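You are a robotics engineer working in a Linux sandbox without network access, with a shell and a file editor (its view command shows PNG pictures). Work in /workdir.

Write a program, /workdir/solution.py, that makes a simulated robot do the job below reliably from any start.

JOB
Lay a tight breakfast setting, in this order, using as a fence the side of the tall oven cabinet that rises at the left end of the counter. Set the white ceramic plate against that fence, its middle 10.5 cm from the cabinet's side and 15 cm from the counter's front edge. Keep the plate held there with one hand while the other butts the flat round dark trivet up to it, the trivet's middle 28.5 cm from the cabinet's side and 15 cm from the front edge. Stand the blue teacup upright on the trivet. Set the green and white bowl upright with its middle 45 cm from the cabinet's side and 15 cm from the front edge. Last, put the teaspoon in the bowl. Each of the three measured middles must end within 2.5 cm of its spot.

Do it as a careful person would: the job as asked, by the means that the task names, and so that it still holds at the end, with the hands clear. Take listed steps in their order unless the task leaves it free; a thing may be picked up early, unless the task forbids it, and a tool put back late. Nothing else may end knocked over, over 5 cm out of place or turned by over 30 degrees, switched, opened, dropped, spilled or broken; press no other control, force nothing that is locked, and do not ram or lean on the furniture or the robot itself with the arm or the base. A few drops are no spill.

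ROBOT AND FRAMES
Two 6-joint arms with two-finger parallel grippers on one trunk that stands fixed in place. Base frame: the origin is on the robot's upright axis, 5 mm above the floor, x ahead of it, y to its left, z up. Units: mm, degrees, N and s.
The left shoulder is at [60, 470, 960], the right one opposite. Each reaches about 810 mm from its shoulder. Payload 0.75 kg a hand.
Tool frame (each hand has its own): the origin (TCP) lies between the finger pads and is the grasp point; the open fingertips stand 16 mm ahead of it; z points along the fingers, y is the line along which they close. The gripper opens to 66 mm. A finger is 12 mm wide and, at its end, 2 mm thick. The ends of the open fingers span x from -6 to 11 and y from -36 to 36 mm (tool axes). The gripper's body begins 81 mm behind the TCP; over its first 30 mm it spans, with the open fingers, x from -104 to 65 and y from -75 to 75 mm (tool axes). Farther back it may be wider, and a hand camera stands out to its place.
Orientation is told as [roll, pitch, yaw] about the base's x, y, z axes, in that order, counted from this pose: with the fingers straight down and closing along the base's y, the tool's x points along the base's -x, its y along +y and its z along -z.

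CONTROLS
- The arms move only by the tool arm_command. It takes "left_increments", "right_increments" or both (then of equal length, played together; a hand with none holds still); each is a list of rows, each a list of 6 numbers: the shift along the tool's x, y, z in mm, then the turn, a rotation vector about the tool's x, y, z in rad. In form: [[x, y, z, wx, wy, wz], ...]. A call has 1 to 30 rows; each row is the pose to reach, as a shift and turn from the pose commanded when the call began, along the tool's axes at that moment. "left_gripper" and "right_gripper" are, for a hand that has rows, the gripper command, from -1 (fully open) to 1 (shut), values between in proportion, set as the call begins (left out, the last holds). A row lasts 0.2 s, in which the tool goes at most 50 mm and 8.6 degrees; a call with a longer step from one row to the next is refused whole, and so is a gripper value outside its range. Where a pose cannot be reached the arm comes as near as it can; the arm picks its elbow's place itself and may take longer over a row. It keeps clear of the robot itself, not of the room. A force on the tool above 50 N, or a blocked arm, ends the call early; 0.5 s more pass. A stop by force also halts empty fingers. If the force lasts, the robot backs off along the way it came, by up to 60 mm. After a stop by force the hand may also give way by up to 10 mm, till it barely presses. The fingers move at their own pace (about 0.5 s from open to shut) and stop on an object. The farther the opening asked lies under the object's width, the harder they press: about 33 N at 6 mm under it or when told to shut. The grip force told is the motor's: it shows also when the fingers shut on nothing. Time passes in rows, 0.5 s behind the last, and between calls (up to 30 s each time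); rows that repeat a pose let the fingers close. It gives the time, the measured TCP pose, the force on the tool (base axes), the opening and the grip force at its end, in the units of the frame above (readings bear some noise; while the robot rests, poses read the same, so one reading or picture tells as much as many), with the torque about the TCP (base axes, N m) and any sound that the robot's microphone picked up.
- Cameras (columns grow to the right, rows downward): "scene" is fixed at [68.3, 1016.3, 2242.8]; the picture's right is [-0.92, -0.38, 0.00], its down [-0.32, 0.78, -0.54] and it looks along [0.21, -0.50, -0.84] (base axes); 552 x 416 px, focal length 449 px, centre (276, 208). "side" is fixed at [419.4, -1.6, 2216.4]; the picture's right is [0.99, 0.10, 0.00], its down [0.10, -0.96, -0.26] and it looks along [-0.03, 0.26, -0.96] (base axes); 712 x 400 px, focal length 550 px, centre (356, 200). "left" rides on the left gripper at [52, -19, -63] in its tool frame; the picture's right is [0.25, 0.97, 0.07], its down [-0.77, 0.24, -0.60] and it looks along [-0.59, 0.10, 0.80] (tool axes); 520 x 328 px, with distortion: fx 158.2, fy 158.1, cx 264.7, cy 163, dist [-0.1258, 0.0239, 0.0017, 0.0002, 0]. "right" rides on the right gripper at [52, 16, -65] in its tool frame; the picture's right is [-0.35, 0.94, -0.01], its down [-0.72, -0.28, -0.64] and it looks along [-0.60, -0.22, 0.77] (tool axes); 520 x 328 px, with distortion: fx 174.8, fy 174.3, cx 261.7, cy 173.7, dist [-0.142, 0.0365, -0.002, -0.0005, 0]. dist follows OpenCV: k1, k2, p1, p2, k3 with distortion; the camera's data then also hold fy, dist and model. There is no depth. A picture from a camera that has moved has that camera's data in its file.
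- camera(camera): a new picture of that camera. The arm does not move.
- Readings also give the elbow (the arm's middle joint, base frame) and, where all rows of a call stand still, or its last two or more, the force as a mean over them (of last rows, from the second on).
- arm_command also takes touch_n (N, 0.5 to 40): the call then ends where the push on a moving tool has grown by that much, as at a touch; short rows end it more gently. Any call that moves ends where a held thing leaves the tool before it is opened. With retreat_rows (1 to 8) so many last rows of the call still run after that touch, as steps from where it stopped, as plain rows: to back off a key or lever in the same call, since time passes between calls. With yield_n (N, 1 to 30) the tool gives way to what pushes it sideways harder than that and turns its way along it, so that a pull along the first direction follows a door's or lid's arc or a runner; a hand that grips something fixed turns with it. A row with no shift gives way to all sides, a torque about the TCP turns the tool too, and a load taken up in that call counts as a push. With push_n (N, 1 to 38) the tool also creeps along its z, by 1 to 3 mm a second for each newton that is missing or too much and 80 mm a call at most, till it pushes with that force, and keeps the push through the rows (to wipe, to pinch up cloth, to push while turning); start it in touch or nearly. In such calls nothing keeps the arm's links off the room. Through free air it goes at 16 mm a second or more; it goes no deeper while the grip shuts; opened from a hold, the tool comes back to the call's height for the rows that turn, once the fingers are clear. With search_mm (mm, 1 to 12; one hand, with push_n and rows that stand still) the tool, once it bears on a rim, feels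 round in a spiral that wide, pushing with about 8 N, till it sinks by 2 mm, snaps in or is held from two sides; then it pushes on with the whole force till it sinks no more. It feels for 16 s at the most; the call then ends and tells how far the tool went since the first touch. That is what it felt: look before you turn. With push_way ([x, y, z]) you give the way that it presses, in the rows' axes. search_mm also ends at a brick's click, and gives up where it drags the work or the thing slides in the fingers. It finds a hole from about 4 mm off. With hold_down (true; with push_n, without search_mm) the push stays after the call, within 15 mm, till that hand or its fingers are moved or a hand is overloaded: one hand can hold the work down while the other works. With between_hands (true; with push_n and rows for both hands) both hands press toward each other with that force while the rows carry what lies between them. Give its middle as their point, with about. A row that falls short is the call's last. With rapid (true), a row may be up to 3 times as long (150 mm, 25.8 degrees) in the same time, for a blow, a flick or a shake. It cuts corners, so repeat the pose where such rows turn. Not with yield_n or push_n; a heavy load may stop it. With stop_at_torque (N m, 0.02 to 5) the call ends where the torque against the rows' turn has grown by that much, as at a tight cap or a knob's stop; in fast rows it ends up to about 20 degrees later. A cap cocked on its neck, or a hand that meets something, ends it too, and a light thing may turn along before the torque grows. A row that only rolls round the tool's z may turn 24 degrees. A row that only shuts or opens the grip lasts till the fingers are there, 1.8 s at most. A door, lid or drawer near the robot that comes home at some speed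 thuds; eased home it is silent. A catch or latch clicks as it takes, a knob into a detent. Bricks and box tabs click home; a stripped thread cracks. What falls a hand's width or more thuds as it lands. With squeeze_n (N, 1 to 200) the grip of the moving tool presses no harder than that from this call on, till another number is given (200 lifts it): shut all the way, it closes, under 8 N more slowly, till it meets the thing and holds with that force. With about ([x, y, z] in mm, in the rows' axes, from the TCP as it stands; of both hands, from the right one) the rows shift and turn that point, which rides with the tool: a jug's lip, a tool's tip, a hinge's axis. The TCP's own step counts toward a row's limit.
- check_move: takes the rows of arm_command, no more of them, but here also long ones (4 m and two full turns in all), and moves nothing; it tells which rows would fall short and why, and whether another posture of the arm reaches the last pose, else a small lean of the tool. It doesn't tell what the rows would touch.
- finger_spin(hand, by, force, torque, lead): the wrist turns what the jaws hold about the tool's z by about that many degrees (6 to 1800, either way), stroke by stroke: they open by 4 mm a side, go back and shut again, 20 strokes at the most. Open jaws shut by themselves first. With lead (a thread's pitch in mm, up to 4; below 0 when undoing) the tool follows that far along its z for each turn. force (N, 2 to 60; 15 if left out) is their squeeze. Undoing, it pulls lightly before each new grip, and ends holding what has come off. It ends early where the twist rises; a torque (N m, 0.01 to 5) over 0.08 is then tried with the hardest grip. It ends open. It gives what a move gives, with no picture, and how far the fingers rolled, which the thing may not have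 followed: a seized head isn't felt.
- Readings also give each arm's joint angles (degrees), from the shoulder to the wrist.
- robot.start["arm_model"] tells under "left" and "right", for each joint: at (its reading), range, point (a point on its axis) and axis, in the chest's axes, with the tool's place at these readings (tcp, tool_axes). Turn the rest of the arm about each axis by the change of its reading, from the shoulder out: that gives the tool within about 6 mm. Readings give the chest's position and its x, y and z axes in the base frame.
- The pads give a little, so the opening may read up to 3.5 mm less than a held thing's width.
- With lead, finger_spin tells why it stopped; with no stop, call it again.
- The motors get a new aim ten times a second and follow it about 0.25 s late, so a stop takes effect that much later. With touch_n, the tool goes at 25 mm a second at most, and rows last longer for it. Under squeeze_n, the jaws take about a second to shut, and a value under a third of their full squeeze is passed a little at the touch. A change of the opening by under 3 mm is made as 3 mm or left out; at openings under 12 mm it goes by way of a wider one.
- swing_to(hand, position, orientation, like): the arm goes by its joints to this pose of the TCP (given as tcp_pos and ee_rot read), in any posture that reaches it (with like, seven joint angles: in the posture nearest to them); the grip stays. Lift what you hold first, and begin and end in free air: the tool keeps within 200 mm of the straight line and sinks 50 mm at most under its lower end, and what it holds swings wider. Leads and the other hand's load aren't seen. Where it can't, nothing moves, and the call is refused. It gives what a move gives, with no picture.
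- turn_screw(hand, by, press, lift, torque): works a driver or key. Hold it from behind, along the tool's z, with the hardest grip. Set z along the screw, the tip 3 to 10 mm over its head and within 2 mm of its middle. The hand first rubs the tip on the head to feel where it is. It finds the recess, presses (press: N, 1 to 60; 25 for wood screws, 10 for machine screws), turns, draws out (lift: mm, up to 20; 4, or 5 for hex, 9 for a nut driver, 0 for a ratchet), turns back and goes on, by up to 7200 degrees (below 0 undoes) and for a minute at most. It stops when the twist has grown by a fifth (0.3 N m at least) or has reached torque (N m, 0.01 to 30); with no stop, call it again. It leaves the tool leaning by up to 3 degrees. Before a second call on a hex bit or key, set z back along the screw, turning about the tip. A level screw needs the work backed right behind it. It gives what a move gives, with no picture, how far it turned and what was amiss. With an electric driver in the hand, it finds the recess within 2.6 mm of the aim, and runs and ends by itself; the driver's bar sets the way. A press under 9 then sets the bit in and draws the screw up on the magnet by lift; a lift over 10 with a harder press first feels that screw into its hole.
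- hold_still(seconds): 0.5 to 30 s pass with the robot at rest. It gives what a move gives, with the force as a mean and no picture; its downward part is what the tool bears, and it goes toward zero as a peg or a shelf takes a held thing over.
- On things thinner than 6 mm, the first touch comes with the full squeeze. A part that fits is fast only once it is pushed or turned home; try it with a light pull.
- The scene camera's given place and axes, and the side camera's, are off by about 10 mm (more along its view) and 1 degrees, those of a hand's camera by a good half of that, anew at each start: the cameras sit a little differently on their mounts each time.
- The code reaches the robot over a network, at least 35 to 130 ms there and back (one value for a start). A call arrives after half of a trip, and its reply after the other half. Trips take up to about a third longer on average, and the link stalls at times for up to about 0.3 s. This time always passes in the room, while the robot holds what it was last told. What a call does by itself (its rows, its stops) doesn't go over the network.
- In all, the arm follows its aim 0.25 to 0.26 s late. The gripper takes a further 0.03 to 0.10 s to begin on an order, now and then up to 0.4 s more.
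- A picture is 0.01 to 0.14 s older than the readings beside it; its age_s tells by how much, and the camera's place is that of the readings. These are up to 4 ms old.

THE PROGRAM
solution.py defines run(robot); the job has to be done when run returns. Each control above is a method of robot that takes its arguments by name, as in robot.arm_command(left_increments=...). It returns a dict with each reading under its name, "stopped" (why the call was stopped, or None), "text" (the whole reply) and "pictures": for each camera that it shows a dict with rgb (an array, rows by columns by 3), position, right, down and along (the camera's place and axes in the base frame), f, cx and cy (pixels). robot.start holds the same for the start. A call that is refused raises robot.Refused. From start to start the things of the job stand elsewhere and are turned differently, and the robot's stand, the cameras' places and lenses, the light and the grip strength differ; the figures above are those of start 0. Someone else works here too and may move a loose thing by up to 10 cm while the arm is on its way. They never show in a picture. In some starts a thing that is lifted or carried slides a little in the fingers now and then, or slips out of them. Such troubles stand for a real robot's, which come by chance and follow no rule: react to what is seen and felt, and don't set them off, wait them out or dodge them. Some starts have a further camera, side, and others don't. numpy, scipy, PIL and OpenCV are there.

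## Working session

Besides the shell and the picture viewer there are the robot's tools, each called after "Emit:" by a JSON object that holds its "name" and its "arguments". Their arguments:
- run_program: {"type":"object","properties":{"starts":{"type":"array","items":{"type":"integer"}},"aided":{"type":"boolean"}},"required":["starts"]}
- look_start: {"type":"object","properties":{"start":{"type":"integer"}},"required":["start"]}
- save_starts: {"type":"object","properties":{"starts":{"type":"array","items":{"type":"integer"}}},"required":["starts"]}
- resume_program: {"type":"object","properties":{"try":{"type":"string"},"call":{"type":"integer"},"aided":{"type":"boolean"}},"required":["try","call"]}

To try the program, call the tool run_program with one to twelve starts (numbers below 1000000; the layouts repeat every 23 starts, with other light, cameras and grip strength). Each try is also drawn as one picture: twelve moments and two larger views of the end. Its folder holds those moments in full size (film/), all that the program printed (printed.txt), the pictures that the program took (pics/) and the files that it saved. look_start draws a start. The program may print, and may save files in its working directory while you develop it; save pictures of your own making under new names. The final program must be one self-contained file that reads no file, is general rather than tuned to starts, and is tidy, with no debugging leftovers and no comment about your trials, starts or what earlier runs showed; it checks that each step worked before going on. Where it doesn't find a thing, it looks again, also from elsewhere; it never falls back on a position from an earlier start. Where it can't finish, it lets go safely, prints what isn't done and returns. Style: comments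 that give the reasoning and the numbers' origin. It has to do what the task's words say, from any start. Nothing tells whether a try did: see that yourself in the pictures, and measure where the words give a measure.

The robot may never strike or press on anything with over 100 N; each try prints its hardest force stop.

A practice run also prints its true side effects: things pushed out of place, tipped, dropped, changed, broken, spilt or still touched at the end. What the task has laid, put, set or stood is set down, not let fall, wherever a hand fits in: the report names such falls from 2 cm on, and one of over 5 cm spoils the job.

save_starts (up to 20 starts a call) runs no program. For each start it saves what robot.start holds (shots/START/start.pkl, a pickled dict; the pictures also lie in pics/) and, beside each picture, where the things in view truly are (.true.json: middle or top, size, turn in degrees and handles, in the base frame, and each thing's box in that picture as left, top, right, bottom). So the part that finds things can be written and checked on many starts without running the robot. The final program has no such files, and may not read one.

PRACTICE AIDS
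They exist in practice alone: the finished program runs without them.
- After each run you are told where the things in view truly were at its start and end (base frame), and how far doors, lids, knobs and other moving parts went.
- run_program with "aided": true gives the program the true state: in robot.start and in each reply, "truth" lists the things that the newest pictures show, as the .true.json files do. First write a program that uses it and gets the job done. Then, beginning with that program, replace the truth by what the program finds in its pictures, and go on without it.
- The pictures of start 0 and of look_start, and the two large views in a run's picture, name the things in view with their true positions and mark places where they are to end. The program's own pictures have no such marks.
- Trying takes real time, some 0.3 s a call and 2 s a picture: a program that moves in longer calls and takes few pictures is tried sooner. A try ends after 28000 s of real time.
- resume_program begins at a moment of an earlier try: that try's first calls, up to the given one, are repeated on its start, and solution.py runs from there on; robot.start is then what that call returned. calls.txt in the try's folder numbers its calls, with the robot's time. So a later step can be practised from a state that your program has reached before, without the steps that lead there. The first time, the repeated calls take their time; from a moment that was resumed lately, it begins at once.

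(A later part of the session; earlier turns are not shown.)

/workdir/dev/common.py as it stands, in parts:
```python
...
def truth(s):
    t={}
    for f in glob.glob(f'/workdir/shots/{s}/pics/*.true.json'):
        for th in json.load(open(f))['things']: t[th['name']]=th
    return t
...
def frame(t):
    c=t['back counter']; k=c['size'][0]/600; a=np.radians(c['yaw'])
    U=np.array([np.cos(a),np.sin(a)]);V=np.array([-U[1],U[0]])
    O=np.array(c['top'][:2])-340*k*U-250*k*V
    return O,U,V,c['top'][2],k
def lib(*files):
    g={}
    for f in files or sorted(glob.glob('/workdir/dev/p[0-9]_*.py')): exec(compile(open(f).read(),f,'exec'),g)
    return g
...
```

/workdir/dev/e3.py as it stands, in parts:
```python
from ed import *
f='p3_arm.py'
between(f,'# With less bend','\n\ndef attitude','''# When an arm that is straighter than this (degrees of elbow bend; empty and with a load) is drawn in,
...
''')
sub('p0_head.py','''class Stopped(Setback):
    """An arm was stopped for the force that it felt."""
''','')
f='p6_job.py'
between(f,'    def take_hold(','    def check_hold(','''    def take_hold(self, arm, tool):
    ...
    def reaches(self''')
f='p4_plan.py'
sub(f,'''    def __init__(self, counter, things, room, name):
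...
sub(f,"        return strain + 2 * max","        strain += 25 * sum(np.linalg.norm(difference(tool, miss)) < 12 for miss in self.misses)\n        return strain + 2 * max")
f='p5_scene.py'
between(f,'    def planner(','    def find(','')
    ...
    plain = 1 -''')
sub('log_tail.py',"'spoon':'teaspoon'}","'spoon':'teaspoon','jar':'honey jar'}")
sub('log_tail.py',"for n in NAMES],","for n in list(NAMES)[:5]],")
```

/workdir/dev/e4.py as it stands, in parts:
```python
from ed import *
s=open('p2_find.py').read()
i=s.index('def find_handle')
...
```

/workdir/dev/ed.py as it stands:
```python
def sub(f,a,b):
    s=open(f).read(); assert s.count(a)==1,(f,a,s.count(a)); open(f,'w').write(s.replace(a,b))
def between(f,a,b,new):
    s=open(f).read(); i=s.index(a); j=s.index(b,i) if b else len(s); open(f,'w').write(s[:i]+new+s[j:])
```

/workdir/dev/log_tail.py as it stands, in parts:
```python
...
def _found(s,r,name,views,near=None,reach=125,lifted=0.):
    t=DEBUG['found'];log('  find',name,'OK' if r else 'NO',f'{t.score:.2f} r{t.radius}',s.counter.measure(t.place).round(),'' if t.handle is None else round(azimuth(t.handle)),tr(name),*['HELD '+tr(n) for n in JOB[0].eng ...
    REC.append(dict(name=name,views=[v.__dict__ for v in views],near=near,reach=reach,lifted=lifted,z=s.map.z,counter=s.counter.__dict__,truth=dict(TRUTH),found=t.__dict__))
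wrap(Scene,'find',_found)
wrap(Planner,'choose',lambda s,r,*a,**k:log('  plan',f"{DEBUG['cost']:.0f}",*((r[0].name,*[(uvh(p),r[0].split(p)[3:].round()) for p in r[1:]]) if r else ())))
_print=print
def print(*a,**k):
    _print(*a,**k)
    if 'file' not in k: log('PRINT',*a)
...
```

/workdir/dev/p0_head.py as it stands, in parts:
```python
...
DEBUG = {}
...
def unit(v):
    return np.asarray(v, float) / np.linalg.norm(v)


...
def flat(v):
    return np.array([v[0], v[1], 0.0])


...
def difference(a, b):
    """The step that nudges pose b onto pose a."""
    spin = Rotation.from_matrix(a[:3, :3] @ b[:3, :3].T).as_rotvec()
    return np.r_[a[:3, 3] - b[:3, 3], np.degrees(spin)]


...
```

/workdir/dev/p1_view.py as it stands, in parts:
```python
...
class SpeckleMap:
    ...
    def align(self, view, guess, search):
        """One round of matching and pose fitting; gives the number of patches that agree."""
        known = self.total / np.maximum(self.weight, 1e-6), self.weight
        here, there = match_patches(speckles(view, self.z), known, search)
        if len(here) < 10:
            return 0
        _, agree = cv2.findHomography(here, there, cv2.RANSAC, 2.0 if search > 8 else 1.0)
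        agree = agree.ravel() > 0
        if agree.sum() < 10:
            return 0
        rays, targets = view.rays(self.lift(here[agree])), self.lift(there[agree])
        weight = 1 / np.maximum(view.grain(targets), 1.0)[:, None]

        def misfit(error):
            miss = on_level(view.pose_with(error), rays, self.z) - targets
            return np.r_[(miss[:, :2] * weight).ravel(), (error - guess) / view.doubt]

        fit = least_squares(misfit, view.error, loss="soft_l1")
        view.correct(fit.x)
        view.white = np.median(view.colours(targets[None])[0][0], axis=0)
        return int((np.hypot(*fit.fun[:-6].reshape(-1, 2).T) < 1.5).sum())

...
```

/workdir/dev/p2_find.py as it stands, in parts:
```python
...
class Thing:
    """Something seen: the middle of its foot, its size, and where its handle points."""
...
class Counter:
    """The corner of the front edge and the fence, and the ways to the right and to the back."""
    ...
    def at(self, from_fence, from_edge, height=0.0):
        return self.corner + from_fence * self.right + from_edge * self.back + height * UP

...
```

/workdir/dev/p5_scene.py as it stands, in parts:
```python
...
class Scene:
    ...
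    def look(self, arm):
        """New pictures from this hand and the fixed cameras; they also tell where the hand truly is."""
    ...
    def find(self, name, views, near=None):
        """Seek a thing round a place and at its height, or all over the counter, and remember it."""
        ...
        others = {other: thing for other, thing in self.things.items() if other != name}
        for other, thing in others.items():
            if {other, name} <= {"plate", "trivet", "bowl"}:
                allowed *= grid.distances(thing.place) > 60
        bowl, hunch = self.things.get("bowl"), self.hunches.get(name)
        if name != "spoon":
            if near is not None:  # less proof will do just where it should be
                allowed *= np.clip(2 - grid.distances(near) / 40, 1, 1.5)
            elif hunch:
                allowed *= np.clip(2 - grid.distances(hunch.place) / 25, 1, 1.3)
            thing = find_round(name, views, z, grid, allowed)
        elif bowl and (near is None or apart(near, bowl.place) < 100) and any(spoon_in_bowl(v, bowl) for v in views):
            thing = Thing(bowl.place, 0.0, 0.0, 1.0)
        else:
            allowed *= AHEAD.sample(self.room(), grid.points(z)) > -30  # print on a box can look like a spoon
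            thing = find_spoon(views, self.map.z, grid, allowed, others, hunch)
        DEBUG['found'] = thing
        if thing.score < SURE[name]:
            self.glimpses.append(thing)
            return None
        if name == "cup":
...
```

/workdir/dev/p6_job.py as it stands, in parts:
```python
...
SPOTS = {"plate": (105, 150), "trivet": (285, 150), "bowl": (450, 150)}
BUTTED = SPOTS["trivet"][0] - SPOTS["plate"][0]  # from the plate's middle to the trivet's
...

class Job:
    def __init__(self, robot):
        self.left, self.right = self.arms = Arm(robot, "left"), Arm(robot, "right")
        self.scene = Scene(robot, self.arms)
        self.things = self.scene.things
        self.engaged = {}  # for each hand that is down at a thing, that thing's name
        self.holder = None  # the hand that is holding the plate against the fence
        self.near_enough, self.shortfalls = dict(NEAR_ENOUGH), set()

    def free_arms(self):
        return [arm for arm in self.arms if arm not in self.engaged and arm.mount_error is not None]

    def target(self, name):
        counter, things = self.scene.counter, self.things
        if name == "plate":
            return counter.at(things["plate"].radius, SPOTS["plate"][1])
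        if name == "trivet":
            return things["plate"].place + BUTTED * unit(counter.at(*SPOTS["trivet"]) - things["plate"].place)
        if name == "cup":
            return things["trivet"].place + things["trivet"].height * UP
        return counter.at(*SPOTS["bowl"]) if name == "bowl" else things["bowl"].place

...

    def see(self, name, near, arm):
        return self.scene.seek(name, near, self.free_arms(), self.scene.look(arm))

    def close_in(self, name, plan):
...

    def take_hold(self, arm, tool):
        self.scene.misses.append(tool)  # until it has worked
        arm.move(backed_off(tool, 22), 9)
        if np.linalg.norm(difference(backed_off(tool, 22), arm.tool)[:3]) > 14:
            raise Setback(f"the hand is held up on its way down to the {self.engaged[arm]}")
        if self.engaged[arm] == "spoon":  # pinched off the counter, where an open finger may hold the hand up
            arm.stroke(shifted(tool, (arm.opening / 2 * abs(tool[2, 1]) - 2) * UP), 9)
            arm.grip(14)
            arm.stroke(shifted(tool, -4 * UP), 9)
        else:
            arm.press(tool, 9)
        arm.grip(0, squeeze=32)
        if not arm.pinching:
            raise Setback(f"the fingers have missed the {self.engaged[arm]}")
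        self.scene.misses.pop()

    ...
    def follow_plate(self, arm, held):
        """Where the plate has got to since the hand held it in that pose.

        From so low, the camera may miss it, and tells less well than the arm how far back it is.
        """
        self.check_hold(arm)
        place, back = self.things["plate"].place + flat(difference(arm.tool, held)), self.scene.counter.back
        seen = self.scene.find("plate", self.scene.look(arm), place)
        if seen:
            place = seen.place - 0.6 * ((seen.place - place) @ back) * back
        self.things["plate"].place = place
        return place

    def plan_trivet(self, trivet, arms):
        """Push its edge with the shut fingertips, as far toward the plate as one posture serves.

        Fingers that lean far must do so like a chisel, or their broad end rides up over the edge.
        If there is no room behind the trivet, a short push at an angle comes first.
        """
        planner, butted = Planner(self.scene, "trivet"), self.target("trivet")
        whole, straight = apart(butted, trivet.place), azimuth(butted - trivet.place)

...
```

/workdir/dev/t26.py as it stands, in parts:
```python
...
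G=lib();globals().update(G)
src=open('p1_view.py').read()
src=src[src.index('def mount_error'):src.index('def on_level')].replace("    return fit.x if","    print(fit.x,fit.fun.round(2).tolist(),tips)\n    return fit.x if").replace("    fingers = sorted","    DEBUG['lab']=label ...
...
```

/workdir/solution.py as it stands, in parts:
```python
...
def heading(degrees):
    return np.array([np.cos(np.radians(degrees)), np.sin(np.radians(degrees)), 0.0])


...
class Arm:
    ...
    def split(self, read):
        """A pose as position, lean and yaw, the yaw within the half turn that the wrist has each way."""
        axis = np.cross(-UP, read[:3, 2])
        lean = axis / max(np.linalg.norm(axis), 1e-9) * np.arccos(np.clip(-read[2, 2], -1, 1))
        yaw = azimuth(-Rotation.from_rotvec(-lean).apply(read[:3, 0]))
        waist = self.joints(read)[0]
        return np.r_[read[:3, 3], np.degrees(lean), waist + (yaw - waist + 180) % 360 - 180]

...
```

```bash
cd /workdir/dev; mkdir -p bak36; cp p[0-9]_*.py log_tail.py bak36/; python3 - <<'E'
from ed import *
import re,glob
f='p6_job.py'
sub(f,'''            return things["plate"].place + BUTTED * unit(counter.at(*SPOTS["trivet"]) - things["plate"].place)''','''            return counter.at(things["plate"].radius + BUTTED, SPOTS["trivet"][1])''')
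between(f,'''        place, back = self.things["plate"].place + flat''','''    def plan_trivet''','''        plate, counter = self.things["plate"], self.scene.counter
        place = plate.place + flat(difference(arm.tool, held))
        seen = self.scene.find("plate", self.scene.look(arm), place)
        if seen:
            place = seen.place - 0.6 * ((seen.place - place) @ counter.back) * counter.back
        else:  # dragged by its rim, it trails the hand by some 5 degrees
            place += 8 * counter.right
        self.things["plate"] = replace(plate, place=place)
        return place

''')
for p in glob.glob('p[0-9]_*.py'):
    s=open(p).read();open(p,'w').write(''.join(l for l in s.splitlines(True) if 'DEBUG' not in l).strip('\n')+('\n' if p.startswith('p6') else '\n\n\n'))
sub('log_tail.py',"t=DEBUG['found']","t=r or s.glimpses[-1]")
sub('log_tail.py',''',f"{DEBUG['cost']:.0f}"''',",0")
sub('p1_view.py','''        _, agree = cv2.findHomography(here, there, cv2.RANSAC, 2.0 if search > 8 else 1.0)
        agree = agree.ravel() > 0
        if agree.sum() < 10:
            return 0
''','''        warp, agree = cv2.findHomography(here, there, cv2.RANSAC, 2.0 if search > 8 else 1.0)
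        if warp is None or agree.sum() < 10:
            return 0
        agree = agree.ravel() > 0
''')
s=open('p0_head.py').read()
open('p0_head.py','w').write('''"""Lay a breakfast setting against the oven cabinet: plate, trivet, cup, bowl and spoon.

The arms' readings are some millimetres and degrees off, and their force readings are mostly
friction, so the work is done by sight:

1. The hands look over the counter. Its specks make a map that ties all pictures together and
   gives the top's height; the front edge and the cabinet's side are then found in that map.
2. Each later picture from a hand is matched to the map, which tells where that hand truly is.
3. For each step, many grips are rated by reach and room, and the best is used. The thing is
   looked at again just before the fingers go down, and once more when they have let go.
4. The next step is always the first whose thing isn't seen in its place. That also covers
   things that slip or that someone moves.

Lengths are in mm, angles in degrees, and poses are 4 x 4 matrices in the base frame.
"""
'''+s)
for p,t in (('p1_view.py','Cameras, and the map that corrects their poses'),('p2_find.py','Finding the counter and the things in pictures'),('p3_arm.py','Moving an arm'),('p4_plan.py','Choosing poses'),('p5_scene.py','Looking round'),('p6_job.py','The job')):
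    s=open(p).read();open(p,'w').write(f'# ---- {t} '.ljust(100,'-')+'\n\n'+s)
E
cat p[0-9]_*.py > /tmp/f.py; awk 'length>120{print FILENAME":"FNR": "$0}' p[0-9]_*.py; python3 -m pyflakes /tmp/f.py 2>&1 | head; python3 -m pycodestyle --max-line-length=120 /tmp/f.py 2>&1 | head -5; wc /tmp/f.py; python3 - <<'E'
import re,collections
s=open('/tmp/f.py').read();c=collections.Counter(re.findall(r'[A-Za-z_]\w*',s))
print([n for n in re.findall(r'def (\w+)|^([A-Z_]+) =|self\.(\w+) =',s,re.M) if c[''.join(n)]<2])
E
```

```text
p2_find.py:243:         if expected and expected.radius and expected.handle @ heading(yaw) > 0.98:  # less proof will do just as it last lay
python3.13: No module named pyflakes
python3.13: No module named pycodestyle
 1605 10292 80543 /tmp/f.py
[]
```

```bash
cd /workdir/dev; python3 - <<'E'
from ed import *
sub('p2_find.py','''        if expected and expected.radius and expected.handle @ heading(yaw) > 0.98:  # less proof will do just as it last lay
''','''        # Less proof will do for a spoon that lies just as it was last seen.
        if expected and expected.radius and expected.handle @ heading(yaw) > 0.98:
''')
sub('p5_scene.py','''            thing = Thing(bowl.place, 0.0, 0.0, 1.0)''','''            thing = Thing(bowl.place, radius=0.0, height=0.0, score=1.0)  # how it lies in there doesn't matter''')
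sub('p5_scene.py','''            elif hunch:
''','''            elif hunch:  # or where it was last seen
''')
sub('p6_job.py','''class Job:
''','''class Job:
    """The five steps, each with its plan and its checks."""

''')
sub('p6_job.py','''    def target(self, name):
''','''    def target(self, name):
        """Where a thing shall stand. The plate touches the fence, and the trivet keeps its measure from the plate."""
''')
sub('p6_job.py','''    def take_hold(self, arm, tool):
''','''    def take_hold(self, arm, tool):
        """Go in along the fingers and pinch; the opening tells whether they have got anything."""
''')
sub('p6_job.py','''    def see(self, name, near, arm):
''','''    def see(self, name, near, arm):
        """Find a thing from where this hand is, or else from elsewhere."""
''')
E
cat p[0-9]_*.py > ../solution.py; awk 'length>120' ../solution.py; python3 -m py_compile ../solution.py; grep -n -i "truth\|open(\|pickle\|debug\|trial" ../solution.py; cat > score.py <<'E'
"""paste-free scoring of a run from its saved reply, if there is one"""
E
ls ../runs/035_start1/film | head -5; cat ../runs/035_start1/printed.txt
```

```text
147:    itself), mount the camera's pose on it, and error the step from given to the truth.
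00_0s.png
01_26s.png
02_52s.png
03_105s.png
04_141s.png
The setting is laid.
```

Emit:
{"name": "run_program", "arguments": {"starts": [100,101,102,103,104,105,106,107]}}

```text
start 100: the program ran to its end; ended at 554 s after 334 calls; force stops 0; side effects: none; picture: runs/037_start100/film.png
truly, at the start (base frame, mm): side plate middle [550.0, 97.0, 932.0], turned -97.0 degrees; back counter top [644.0, 45.0, 922.0], turned -97.0 degrees; round trivet middle [477.0, -83.0, 927.0], turned -97.0 degrees; teacup middle [677.0, -129.0, 953.0], turned -154.0 degrees; cereal bowl middle [463.0, -307.0, 957.0], turned -102.0 degrees; teaspoon middle [641.0, -235.0, 929.0], turned -160.0 degrees; oven temperature dial middle [446.0, 538.0, 950.0], turned to 0.0 degrees (shut 0.0, open 280.0)
truly, at the end (base frame, mm): side plate middle [575.0, 300.0, 932.0], turned -99.0 degrees; back counter top [644.0, 45.0, 922.0], turned -97.0 degrees; round trivet middle [554.0, 117.0, 927.0], turned -97.0 degrees; teacup middle [548.0, 105.0, 963.0], turned -126.0 degrees; cereal bowl middle [536.0, -47.0, 957.0], turned -101.0 degrees; teaspoon middle [563.0, -47.0, 970.0], turned 176.0 degrees; oven temperature dial middle [446.0, 538.0, 950.0], turned to 0.0 degrees (shut 0.0, open 280.0)
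truly, parts that move: oven temperature dial turns from 0 (shut) to 280 (open) degrees: 0 at the start, 0 to 0 on the way, 0 at the end; second back drawer slides from 0 (shut) to 380 (open) mm: 0 at the start, 0 to 0 on the way, 0 at the end; first back drawer slides from 0 (shut) to 380 (open) mm: 0 at the start, 0 to 0 on the way, 0 at the end; microwave timer dial turns from 0 (shut) to 300 (open) degrees: 0 at the start, 0 to 0 on the way, 0 at the end
The setting is laid.

start 101: the program ran to its end; ended at 556 s after 334 calls; force stops 0; side effects: none; picture: runs/037_start101/film.png
truly, at the start (base frame, mm): side plate middle [499.0, 114.0, 926.0], turned -84.0 degrees; back counter top [603.0, 85.0, 916.0], turned -84.0 degrees; round trivet middle [469.0, -77.0, 920.0], turned -84.0 degrees; teacup middle [631.0, -36.0, 947.0], turned -97.0 degrees; cereal bowl middle [485.0, -291.0, 951.0], turned 24.0 degrees; teaspoon middle [658.0, -164.0, 923.0], turned -14.0 degrees; oven temperature dial middle [296.0, 520.0, 944.0], turned to 0.0 degrees (shut 0.0, open 280.0); microwave door middle [287.0, 881.0, 1309.0], turned to 0.0 degrees (shut 0.0, open 95.0)
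truly, at the end (base frame, mm): side plate middle [477.0, 318.0, 926.0], turned -87.0 degrees; back counter top [603.0, 85.0, 916.0], turned -84.0 degrees; round trivet middle [498.0, 140.0, 920.0], turned -85.0 degrees; teacup middle [504.0, 116.0, 957.0], turned -81.0 degrees; cereal bowl middle [511.0, -37.0, 951.0], turned 37.0 degrees; teaspoon middle [485.0, -48.0, 964.0], turned 10.0 degrees; oven temperature dial middle [296.0, 520.0, 944.0], turned to 0.0 degrees (shut 0.0, open 280.0)
truly, parts that move: oven temperature dial turns from 0 (shut) to 280 (open) degrees: 0 at the start, 0 to 0 on the way, 0 at the end; microwave door turns from 0 (shut) to 95 (open) degrees: 0 at the start, 0 to 0 on the way, 0 at the end; second back drawer slides from 0 (shut) to 380 (open) mm: 0 at the start, 0 to 0 on the way, 0 at the end; first back drawer slides from 0 (shut) to 380 (open) mm: 0 at the start, 0 to 0 on the way, 0 at the end
Setback: the cup is no longer seen where it was.
Setback: the fingers have missed the cup.
The setting is laid.

start 102: the program ran to its end; ended at 422 s after 246 calls; force stops 0; side effects: none; picture: runs/037_start102/film.png
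truly, at the start (base frame, mm): side plate middle [458.0, 45.0, 903.0], turned -87.0 degrees; back counter top [558.0, 11.0, 893.0], turned -87.0 degrees; round trivet middle [418.0, -141.0, 897.0], turned -87.0 degrees; teacup middle [631.0, -1.0, 923.0], turned 82.0 degrees; cereal bowl middle [418.0, -328.0, 924.0], turned -62.0 degrees; teaspoon middle [598.0, -228.0, 899.0], turned 174.0 degrees; oven temperature dial middle [283.0, 455.0, 920.0], turned to 0.0 degrees (shut 0.0, open 280.0)
truly, at the end (base frame, mm): side plate middle [452.0, 247.0, 903.0], turned -88.0 degrees; back counter top [558.0, 11.0, 893.0], turned -87.0 degrees; round trivet middle [467.0, 67.0, 897.0], turned -79.0 degrees; teacup middle [471.0, 73.0, 933.0], turned 81.0 degrees; cereal bowl middle [477.0, -115.0, 924.0], turned -60.0 degrees; teaspoon middle [505.0, -103.0, 937.0], turned -161.0 degrees; oven temperature dial middle [283.0, 455.0, 920.0], turned to 0.0 degrees (shut 0.0, open 280.0)
truly, parts that move: oven temperature dial turns from 0 (shut) to 280 (open) degrees: 0 at the start, 0 to 0 on the way, 0 at the end; second back drawer slides from 0 (shut) to 373 (open) mm: 0 at the start, 0 to 0 on the way, 0 at the end; first back drawer slides from 0 (shut) to 373 (open) mm: 0 at the start, 0 to 0 on the way, 0 at the end; microwave timer dial turns from 0 (shut) to 300 (open) degrees: 0 at the start, 0 to 0 on the way, 0 at the end
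The setting is laid.

start 103: the program ran to its end; ended at 418 s after 252 calls; force stops 0; side effects: none; picture: runs/037_start103/film.png
truly, at the start (base frame, mm): side plate middle [471.0, 124.0, 922.0], turned -89.0 degrees; back counter top [572.0, 86.0, 912.0], turned -89.0 degrees; round trivet middle [424.0, -64.0, 917.0], turned -89.0 degrees; teacup middle [658.0, 88.0, 943.0], turned -139.0 degrees; cereal bowl middle [459.0, -251.0, 948.0], turned 178.0 degrees; teaspoon middle [622.0, -191.0, 920.0], turned 116.0 degrees; microwave start button middle [320.0, 579.0, 1238.0], slid to -0.0 (shut 0.0, open 2.0); microwave stop button middle [318.0, 639.0, 1238.0], slid to -0.0 (shut 0.0, open 2.0); microwave timer dial middle [310.0, 609.0, 1313.0], turned to 0.0 degrees (shut 0.0, open 300.0); oven temperature dial middle [306.0, 546.0, 940.0], turned to 0.0 degrees (shut 0.0, open 280.0); tissue box middle [479.0, -474.0, 989.0], turned -79.0 degrees; lid middle [720.0, -259.0, 1038.0], turned -42.0 degrees
truly, at the end (base frame, mm): side plate middle [467.0, 329.0, 922.0], turned -91.0 degrees; round trivet middle [473.0, 145.0, 917.0], turned -94.0 degrees; teacup middle [480.0, 127.0, 953.0], turned -126.0 degrees; cereal bowl middle [478.0, -31.0, 948.0], turned 179.0 degrees; teaspoon middle [503.0, -56.0, 963.0], turned 129.0 degrees; microwave start button middle [320.0, 579.0, 1238.0], slid to -0.0 (shut 0.0, open 2.0); oven temperature dial middle [306.0, 546.0, 940.0], turned to 0.0 degrees (shut 0.0, open 280.0); microwave timer dial middle [310.0, 609.0, 1313.0], turned to 0.0 degrees (shut 0.0, open 300.0); microwave stop button middle [318.0, 639.0, 1238.0], slid to -0.0 (shut 0.0, open 2.0); tissue box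 middle [479.0, -474.0, 989.0], turned -79.0 degrees
truly, parts that move: microwave start button slides from 0 (shut) to 2 (open) mm: -0 at the start, -0 to -0 on the way, -0 at the end; microwave stop button slides from 0 (shut) to 2 (open) mm: -0 at the start, -0 to -0 on the way, -0 at the end; microwave timer dial turns from 0 (shut) to 300 (open) degrees: 0 at the start, 0 to 0 on the way, 0 at the end; oven temperature dial turns from 0 (shut) to 280 (open) degrees: 0 at the start, 0 to 0 on the way, 0 at the end; second back drawer slides from 0 (shut) to 380 (open) mm: 46.7 at the start, 46.7 to 46.7 on the way, 46.7 at the end; first back drawer slides from 0 (shut) to 380 (open) mm: 0 at the start, 0 to 0 on the way, 0 at the end
The setting is laid.

start 104: the program ran to its end; ended at 437 s after 259 calls; force stops 0; side effects: none; picture: runs/037_start104/film.png
truly, at the start (base frame, mm): side plate middle [465.0, -51.0, 930.0], turned -96.0 degrees; back counter top [560.0, -101.0, 920.0], turned -96.0 degrees; round trivet middle [370.0, -250.0, 925.0], turned 82.0 degrees; teacup middle [636.0, -155.0, 951.0], turned 33.0 degrees; cereal bowl middle [363.0, -457.0, 952.0], turned 6.0 degrees; teaspoon middle [590.0, -317.0, 927.0], turned -18.0 degrees; microwave door middle [421.0, 744.0, 1314.0], turned to 0.0 degrees (shut 0.0, open 95.0); oven temperature dial middle [354.0, 389.0, 948.0], turned to 0.0 degrees (shut 0.0, open 280.0); lid middle [647.0, -449.0, 1038.0], turned -115.0 degrees; tissue box middle [351.0, -642.0, 996.0], turned -89.0 degrees; honey jar middle [647.0, -449.0, 981.0], turned -115.0 degrees
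truly, at the end (base frame, mm): side plate middle [483.0, 154.0, 930.0], turned -100.0 degrees; back counter top [560.0, -101.0, 920.0], turned -96.0 degrees; round trivet middle [466.0, -30.0, 925.0], turned 81.0 degrees; teacup middle [482.0, -21.0, 961.0], turned 37.0 degrees; cereal bowl middle [453.0, -202.0, 952.0], turned 9.0 degrees; teaspoon middle [428.0, -194.0, 965.0], turned -17.0 degrees; oven temperature dial middle [354.0, 389.0, 948.0], turned to 0.0 degrees (shut 0.0, open 280.0)
truly, parts that move: microwave door turns from 0 (shut) to 95 (open) degrees: 0 at the start, 0 to 0 on the way, 0 at the end; oven temperature dial turns from 0 (shut) to 280 (open) degrees: 0 at the start, 0 to 0 on the way, 0 at the end; second back drawer slides from 0 (shut) to 380 (open) mm: 0 at the start, 0 to 0 on the way, 0 at the end; first back drawer slides from 0 (shut) to 380 (open) mm: 0 at the start, 0 to 0 on the way, 0 at the end; microwave timer dial turns from 0 (shut) to 300 (open) degrees: 0 at the start, 0 to 0 on the way, 0 at the end
The setting is laid.

start 105: the program ran to its end; ended at 506 s after 300 calls; force stops 0; side effects: none; picture: runs/037_start105/film.png
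truly, at the start (base frame, mm): side plate middle [507.0, 111.0, 927.0], turned -84.0 degrees; back counter top [611.0, 81.0, 917.0], turned -84.0 degrees; round trivet middle [475.0, -80.0, 922.0], turned -84.0 degrees; teacup middle [657.0, -63.0, 948.0], turned 4.0 degrees; cereal bowl middle [467.0, -275.0, 953.0], turned 93.0 degrees; teaspoon middle [597.0, -189.0, 924.0], turned -79.0 degrees; oven temperature dial middle [310.0, 519.0, 945.0], turned to 0.0 degrees (shut 0.0, open 280.0); tissue box middle [579.0, -459.0, 976.0], turned -44.0 degrees
truly, at the end (base frame, mm): side plate middle [488.0, 316.0, 927.0], turned -88.0 degrees; back counter top [611.0, 81.0, 917.0], turned -84.0 degrees; round trivet middle [506.0, 135.0, 922.0], turned -86.0 degrees; teacup middle [520.0, 129.0, 958.0], turned 10.0 degrees; cereal bowl middle [522.0, -46.0, 953.0], turned 90.0 degrees; teaspoon middle [532.0, -18.0, 966.0], turned -110.0 degrees; oven temperature dial middle [310.0, 519.0, 945.0], turned to 0.0 degrees (shut 0.0, open 280.0)
truly, parts that move: oven temperature dial turns from 0 (shut) to 280 (open) degrees: 0 at the start, 0 to 0 on the way, 0 at the end; second back drawer slides from 0 (shut) to 380 (open) mm: 0 at the start, 0 to 0 on the way, 0 at the end; first back drawer slides from 0 (shut) to 380 (open) mm: 0 at the start, 0 to 0 on the way, 0 at the end; microwave timer dial turns from 0 (shut) to 300 (open) degrees: 0 at the start, 0 to 0 on the way, 0 at the end
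The setting is laid.

start 106: the program ran to its end; ended at 452 s after 276 calls; force stops 0; side effects: none; picture: runs/037_start106/film.png
truly, at the start (base frame, mm): side plate middle [466.0, 417.0, 911.0], turned -89.0 degrees; back counter top [565.0, 380.0, 901.0], turned -89.0 degrees; round trivet middle [421.0, 232.0, 906.0], turned -89.0 degrees; teacup middle [603.0, 242.0, 931.0], turned 70.0 degrees; cereal bowl middle [443.0, 41.0, 934.0], turned -153.0 degrees; teaspoon middle [637.0, 107.0, 908.0], turned 146.0 degrees
truly, at the end (base frame, mm): side plate middle [465.0, 619.0, 911.0], turned -89.0 degrees; back counter top [565.0, 380.0, 901.0], turned -89.0 degrees; round trivet middle [470.0, 439.0, 906.0], turned -99.0 degrees; teacup middle [479.0, 444.0, 941.0], turned 67.0 degrees; cereal bowl middle [478.0, 258.0, 934.0], turned -156.0 degrees; teaspoon middle [498.0, 244.0, 945.0], turned 145.0 degrees; tissue box middle [475.0, -162.0, 979.0], turned -67.0 degrees
truly, parts that move: second back drawer slides from 0 (shut) to 373 (open) mm: 0 at the start, 0 to 0 on the way, 0 at the end; first back drawer slides from 0 (shut) to 373 (open) mm: 0 at the start, 0 to 0 on the way, 0 at the end; oven temperature dial turns from 0 (shut) to 280 (open) degrees: 0 at the start, 0 to 0 on the way, 0 at the end
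Not done: holding the plate while the trivet was butted up to it: only the hand that held the plate can reach there.

start 107: the program ran to its end; ended at 424 s after 255 calls; force stops 0; side effects: none; picture: runs/037_start107/film.png
truly, at the start (base frame, mm): side plate middle [488.0, 36.0, 915.0], turned -86.0 degrees; back counter top [590.0, 3.0, 905.0], turned -86.0 degrees; round trivet middle [451.0, -154.0, 910.0], turned -86.0 degrees; teacup middle [665.0, -52.0, 936.0], turned 71.0 degrees; cereal bowl middle [441.0, -348.0, 939.0], turned 81.0 degrees; teaspoon middle [681.0, -201.0, 912.0], turned 140.0 degrees; oven temperature dial middle [300.0, 448.0, 933.0], turned to 0.0 degrees (shut 0.0, open 280.0); microwave timer dial middle [301.0, 512.0, 1306.0], turned to 0.0 degrees (shut 0.0, open 300.0); microwave door middle [303.0, 810.0, 1299.0], turned to 0.0 degrees (shut 0.0, open 95.0); oven light button middle [264.0, 1054.0, 919.0], slid to -0.0 (shut 0.0, open 2.0); lid middle [688.0, -368.0, 1016.0], turned -62.0 degrees
truly, at the end (base frame, mm): side plate middle [473.0, 240.0, 915.0], turned -86.0 degrees; back counter top [590.0, 3.0, 905.0], turned -86.0 degrees; round trivet middle [487.0, 60.0, 910.0], turned -87.0 degrees; teacup middle [487.0, 69.0, 946.0], turned 73.0 degrees; cereal bowl middle [494.0, -115.0, 939.0], turned 78.0 degrees; teaspoon middle [505.0, -140.0, 951.0], turned 126.0 degrees; oven temperature dial middle [300.0, 448.0, 933.0], turned to 0.0 degrees (shut 0.0, open 280.0); microwave timer dial middle [301.0, 512.0, 1306.0], turned to 0.0 degrees (shut 0.0, open 300.0)
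truly, parts that move: oven temperature dial turns from 0 (shut) to 280 (open) degrees: 0 at the start, 0 to 0 on the way, 0 at the end; microwave timer dial turns from 0 (shut) to 300 (open) degrees: 0 at the start, 0 to 0 on the way, 0 at the end; microwave door turns from 0 (shut) to 95 (open) degrees: 0 at the start, 0 to 0 on the way, 0 at the end; oven light button slides from 0 (shut) to 2 (open) mm: -0 at the start, -0 to -0 on the way, -0 at the end; second back drawer slides from 0 (shut) to 380 (open) mm: 0 at the start, 0 to 0 on the way, 0 at the end; first back drawer slides from 0 (shut) to 380 (open) mm: 63.9 at the start, 63.9 to 63.9 on the way, 63.9 at the end
The setting is laid.
```

```bash
cd /workdir/dev; cp ../solution.py final1.py; cat > score.py <<'E'
import sys
from common import *
# rows: start, then true end x y of plate, trivet, cup (box middle) + its turn, bowl, spoon
for l in sys.stdin:
    s,*x=map(float,l.split());s=int(s);O,U,V,z,k=frame(truth(s%23));M=np.c_[U,V]
    p,t,c,b,sp=[np.array(x[i:i+2]) for i in(0,2,4,7,9)];a=np.radians(x[6]);c=c-13*np.array([np.cos(a),np.sin(a)])
    e=[(q-O)@M-g for q,g in((p,(105,150)),(t,(285,150)),(b,(450,150)))]
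    print(s,f'L{s%23}',*[f'{n} {np.hypot(*d):.0f} ({d[0]:.0f},{d[1]:.0f})' for n,d in zip('PTB',e)],f'P-T {np.hypot(*(p-t)):.0f} cup {np.hypot(*(c-t)):.0f} spoon {np.hypot(*(sp-b)):.0f}',sep=' | ')
E
python3 score.py <<'E'
100 575 300 554 117 548 105 -126 536 -47 563 -47
101 477 318 498 140 504 116 -81 511 -37 485 -48
102 452 247 467 67 471 73 81 477 -115 505 -103
103 467 329 473 145 480 127 -126 478 -31 503 -56
104 483 154 466 -30 482 -21 37 453 -202 428 -194
105 488 316 506 135 520 129 10 522 -46 532 -18
106 465 619 470 439 479 444 67 478 258 498 244
107 473 240 487 60 487 69 73 494 -115 505 -140
E
```

```text
100 | L8 | P 10 (-10,0) | T 6 (-5,2) | B 7 (-6,4) | P-T 184 cup 2 spoon 27
101 | L9 | P 10 (-10,-1) | T 11 (-11,1) | B 5 (2,-4) | P-T 179 cup 12 spoon 28
102 | L10 | P 12 (-12,2) | T 14 (-11,8) | B 10 (6,8) | P-T 181 cup 7 spoon 30
103 | L11 | P 10 (-10,-1) | T 6 (-6,2) | B 7 (5,4) | P-T 184 cup 16 spoon 35
104 | L12 | P 11 (-11,-3) | T 6 (-6,-1) | B 4 (2,4) | P-T 185 cup 6 spoon 26
105 | L13 | P 12 (-12,2) | T 10 (-10,1) | B 7 (7,-2) | P-T 182 cup 8 spoon 30
106 | L14 | P 11 (-11,0) | T 11 (-11,2) | B 8 (5,7) | P-T 180 cup 8 spoon 24
107 | L15 | P 10 (-10,-0) | T 9 (-9,1) | B 4 (1,-4) | P-T 181 cup 5 spoon 27
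```

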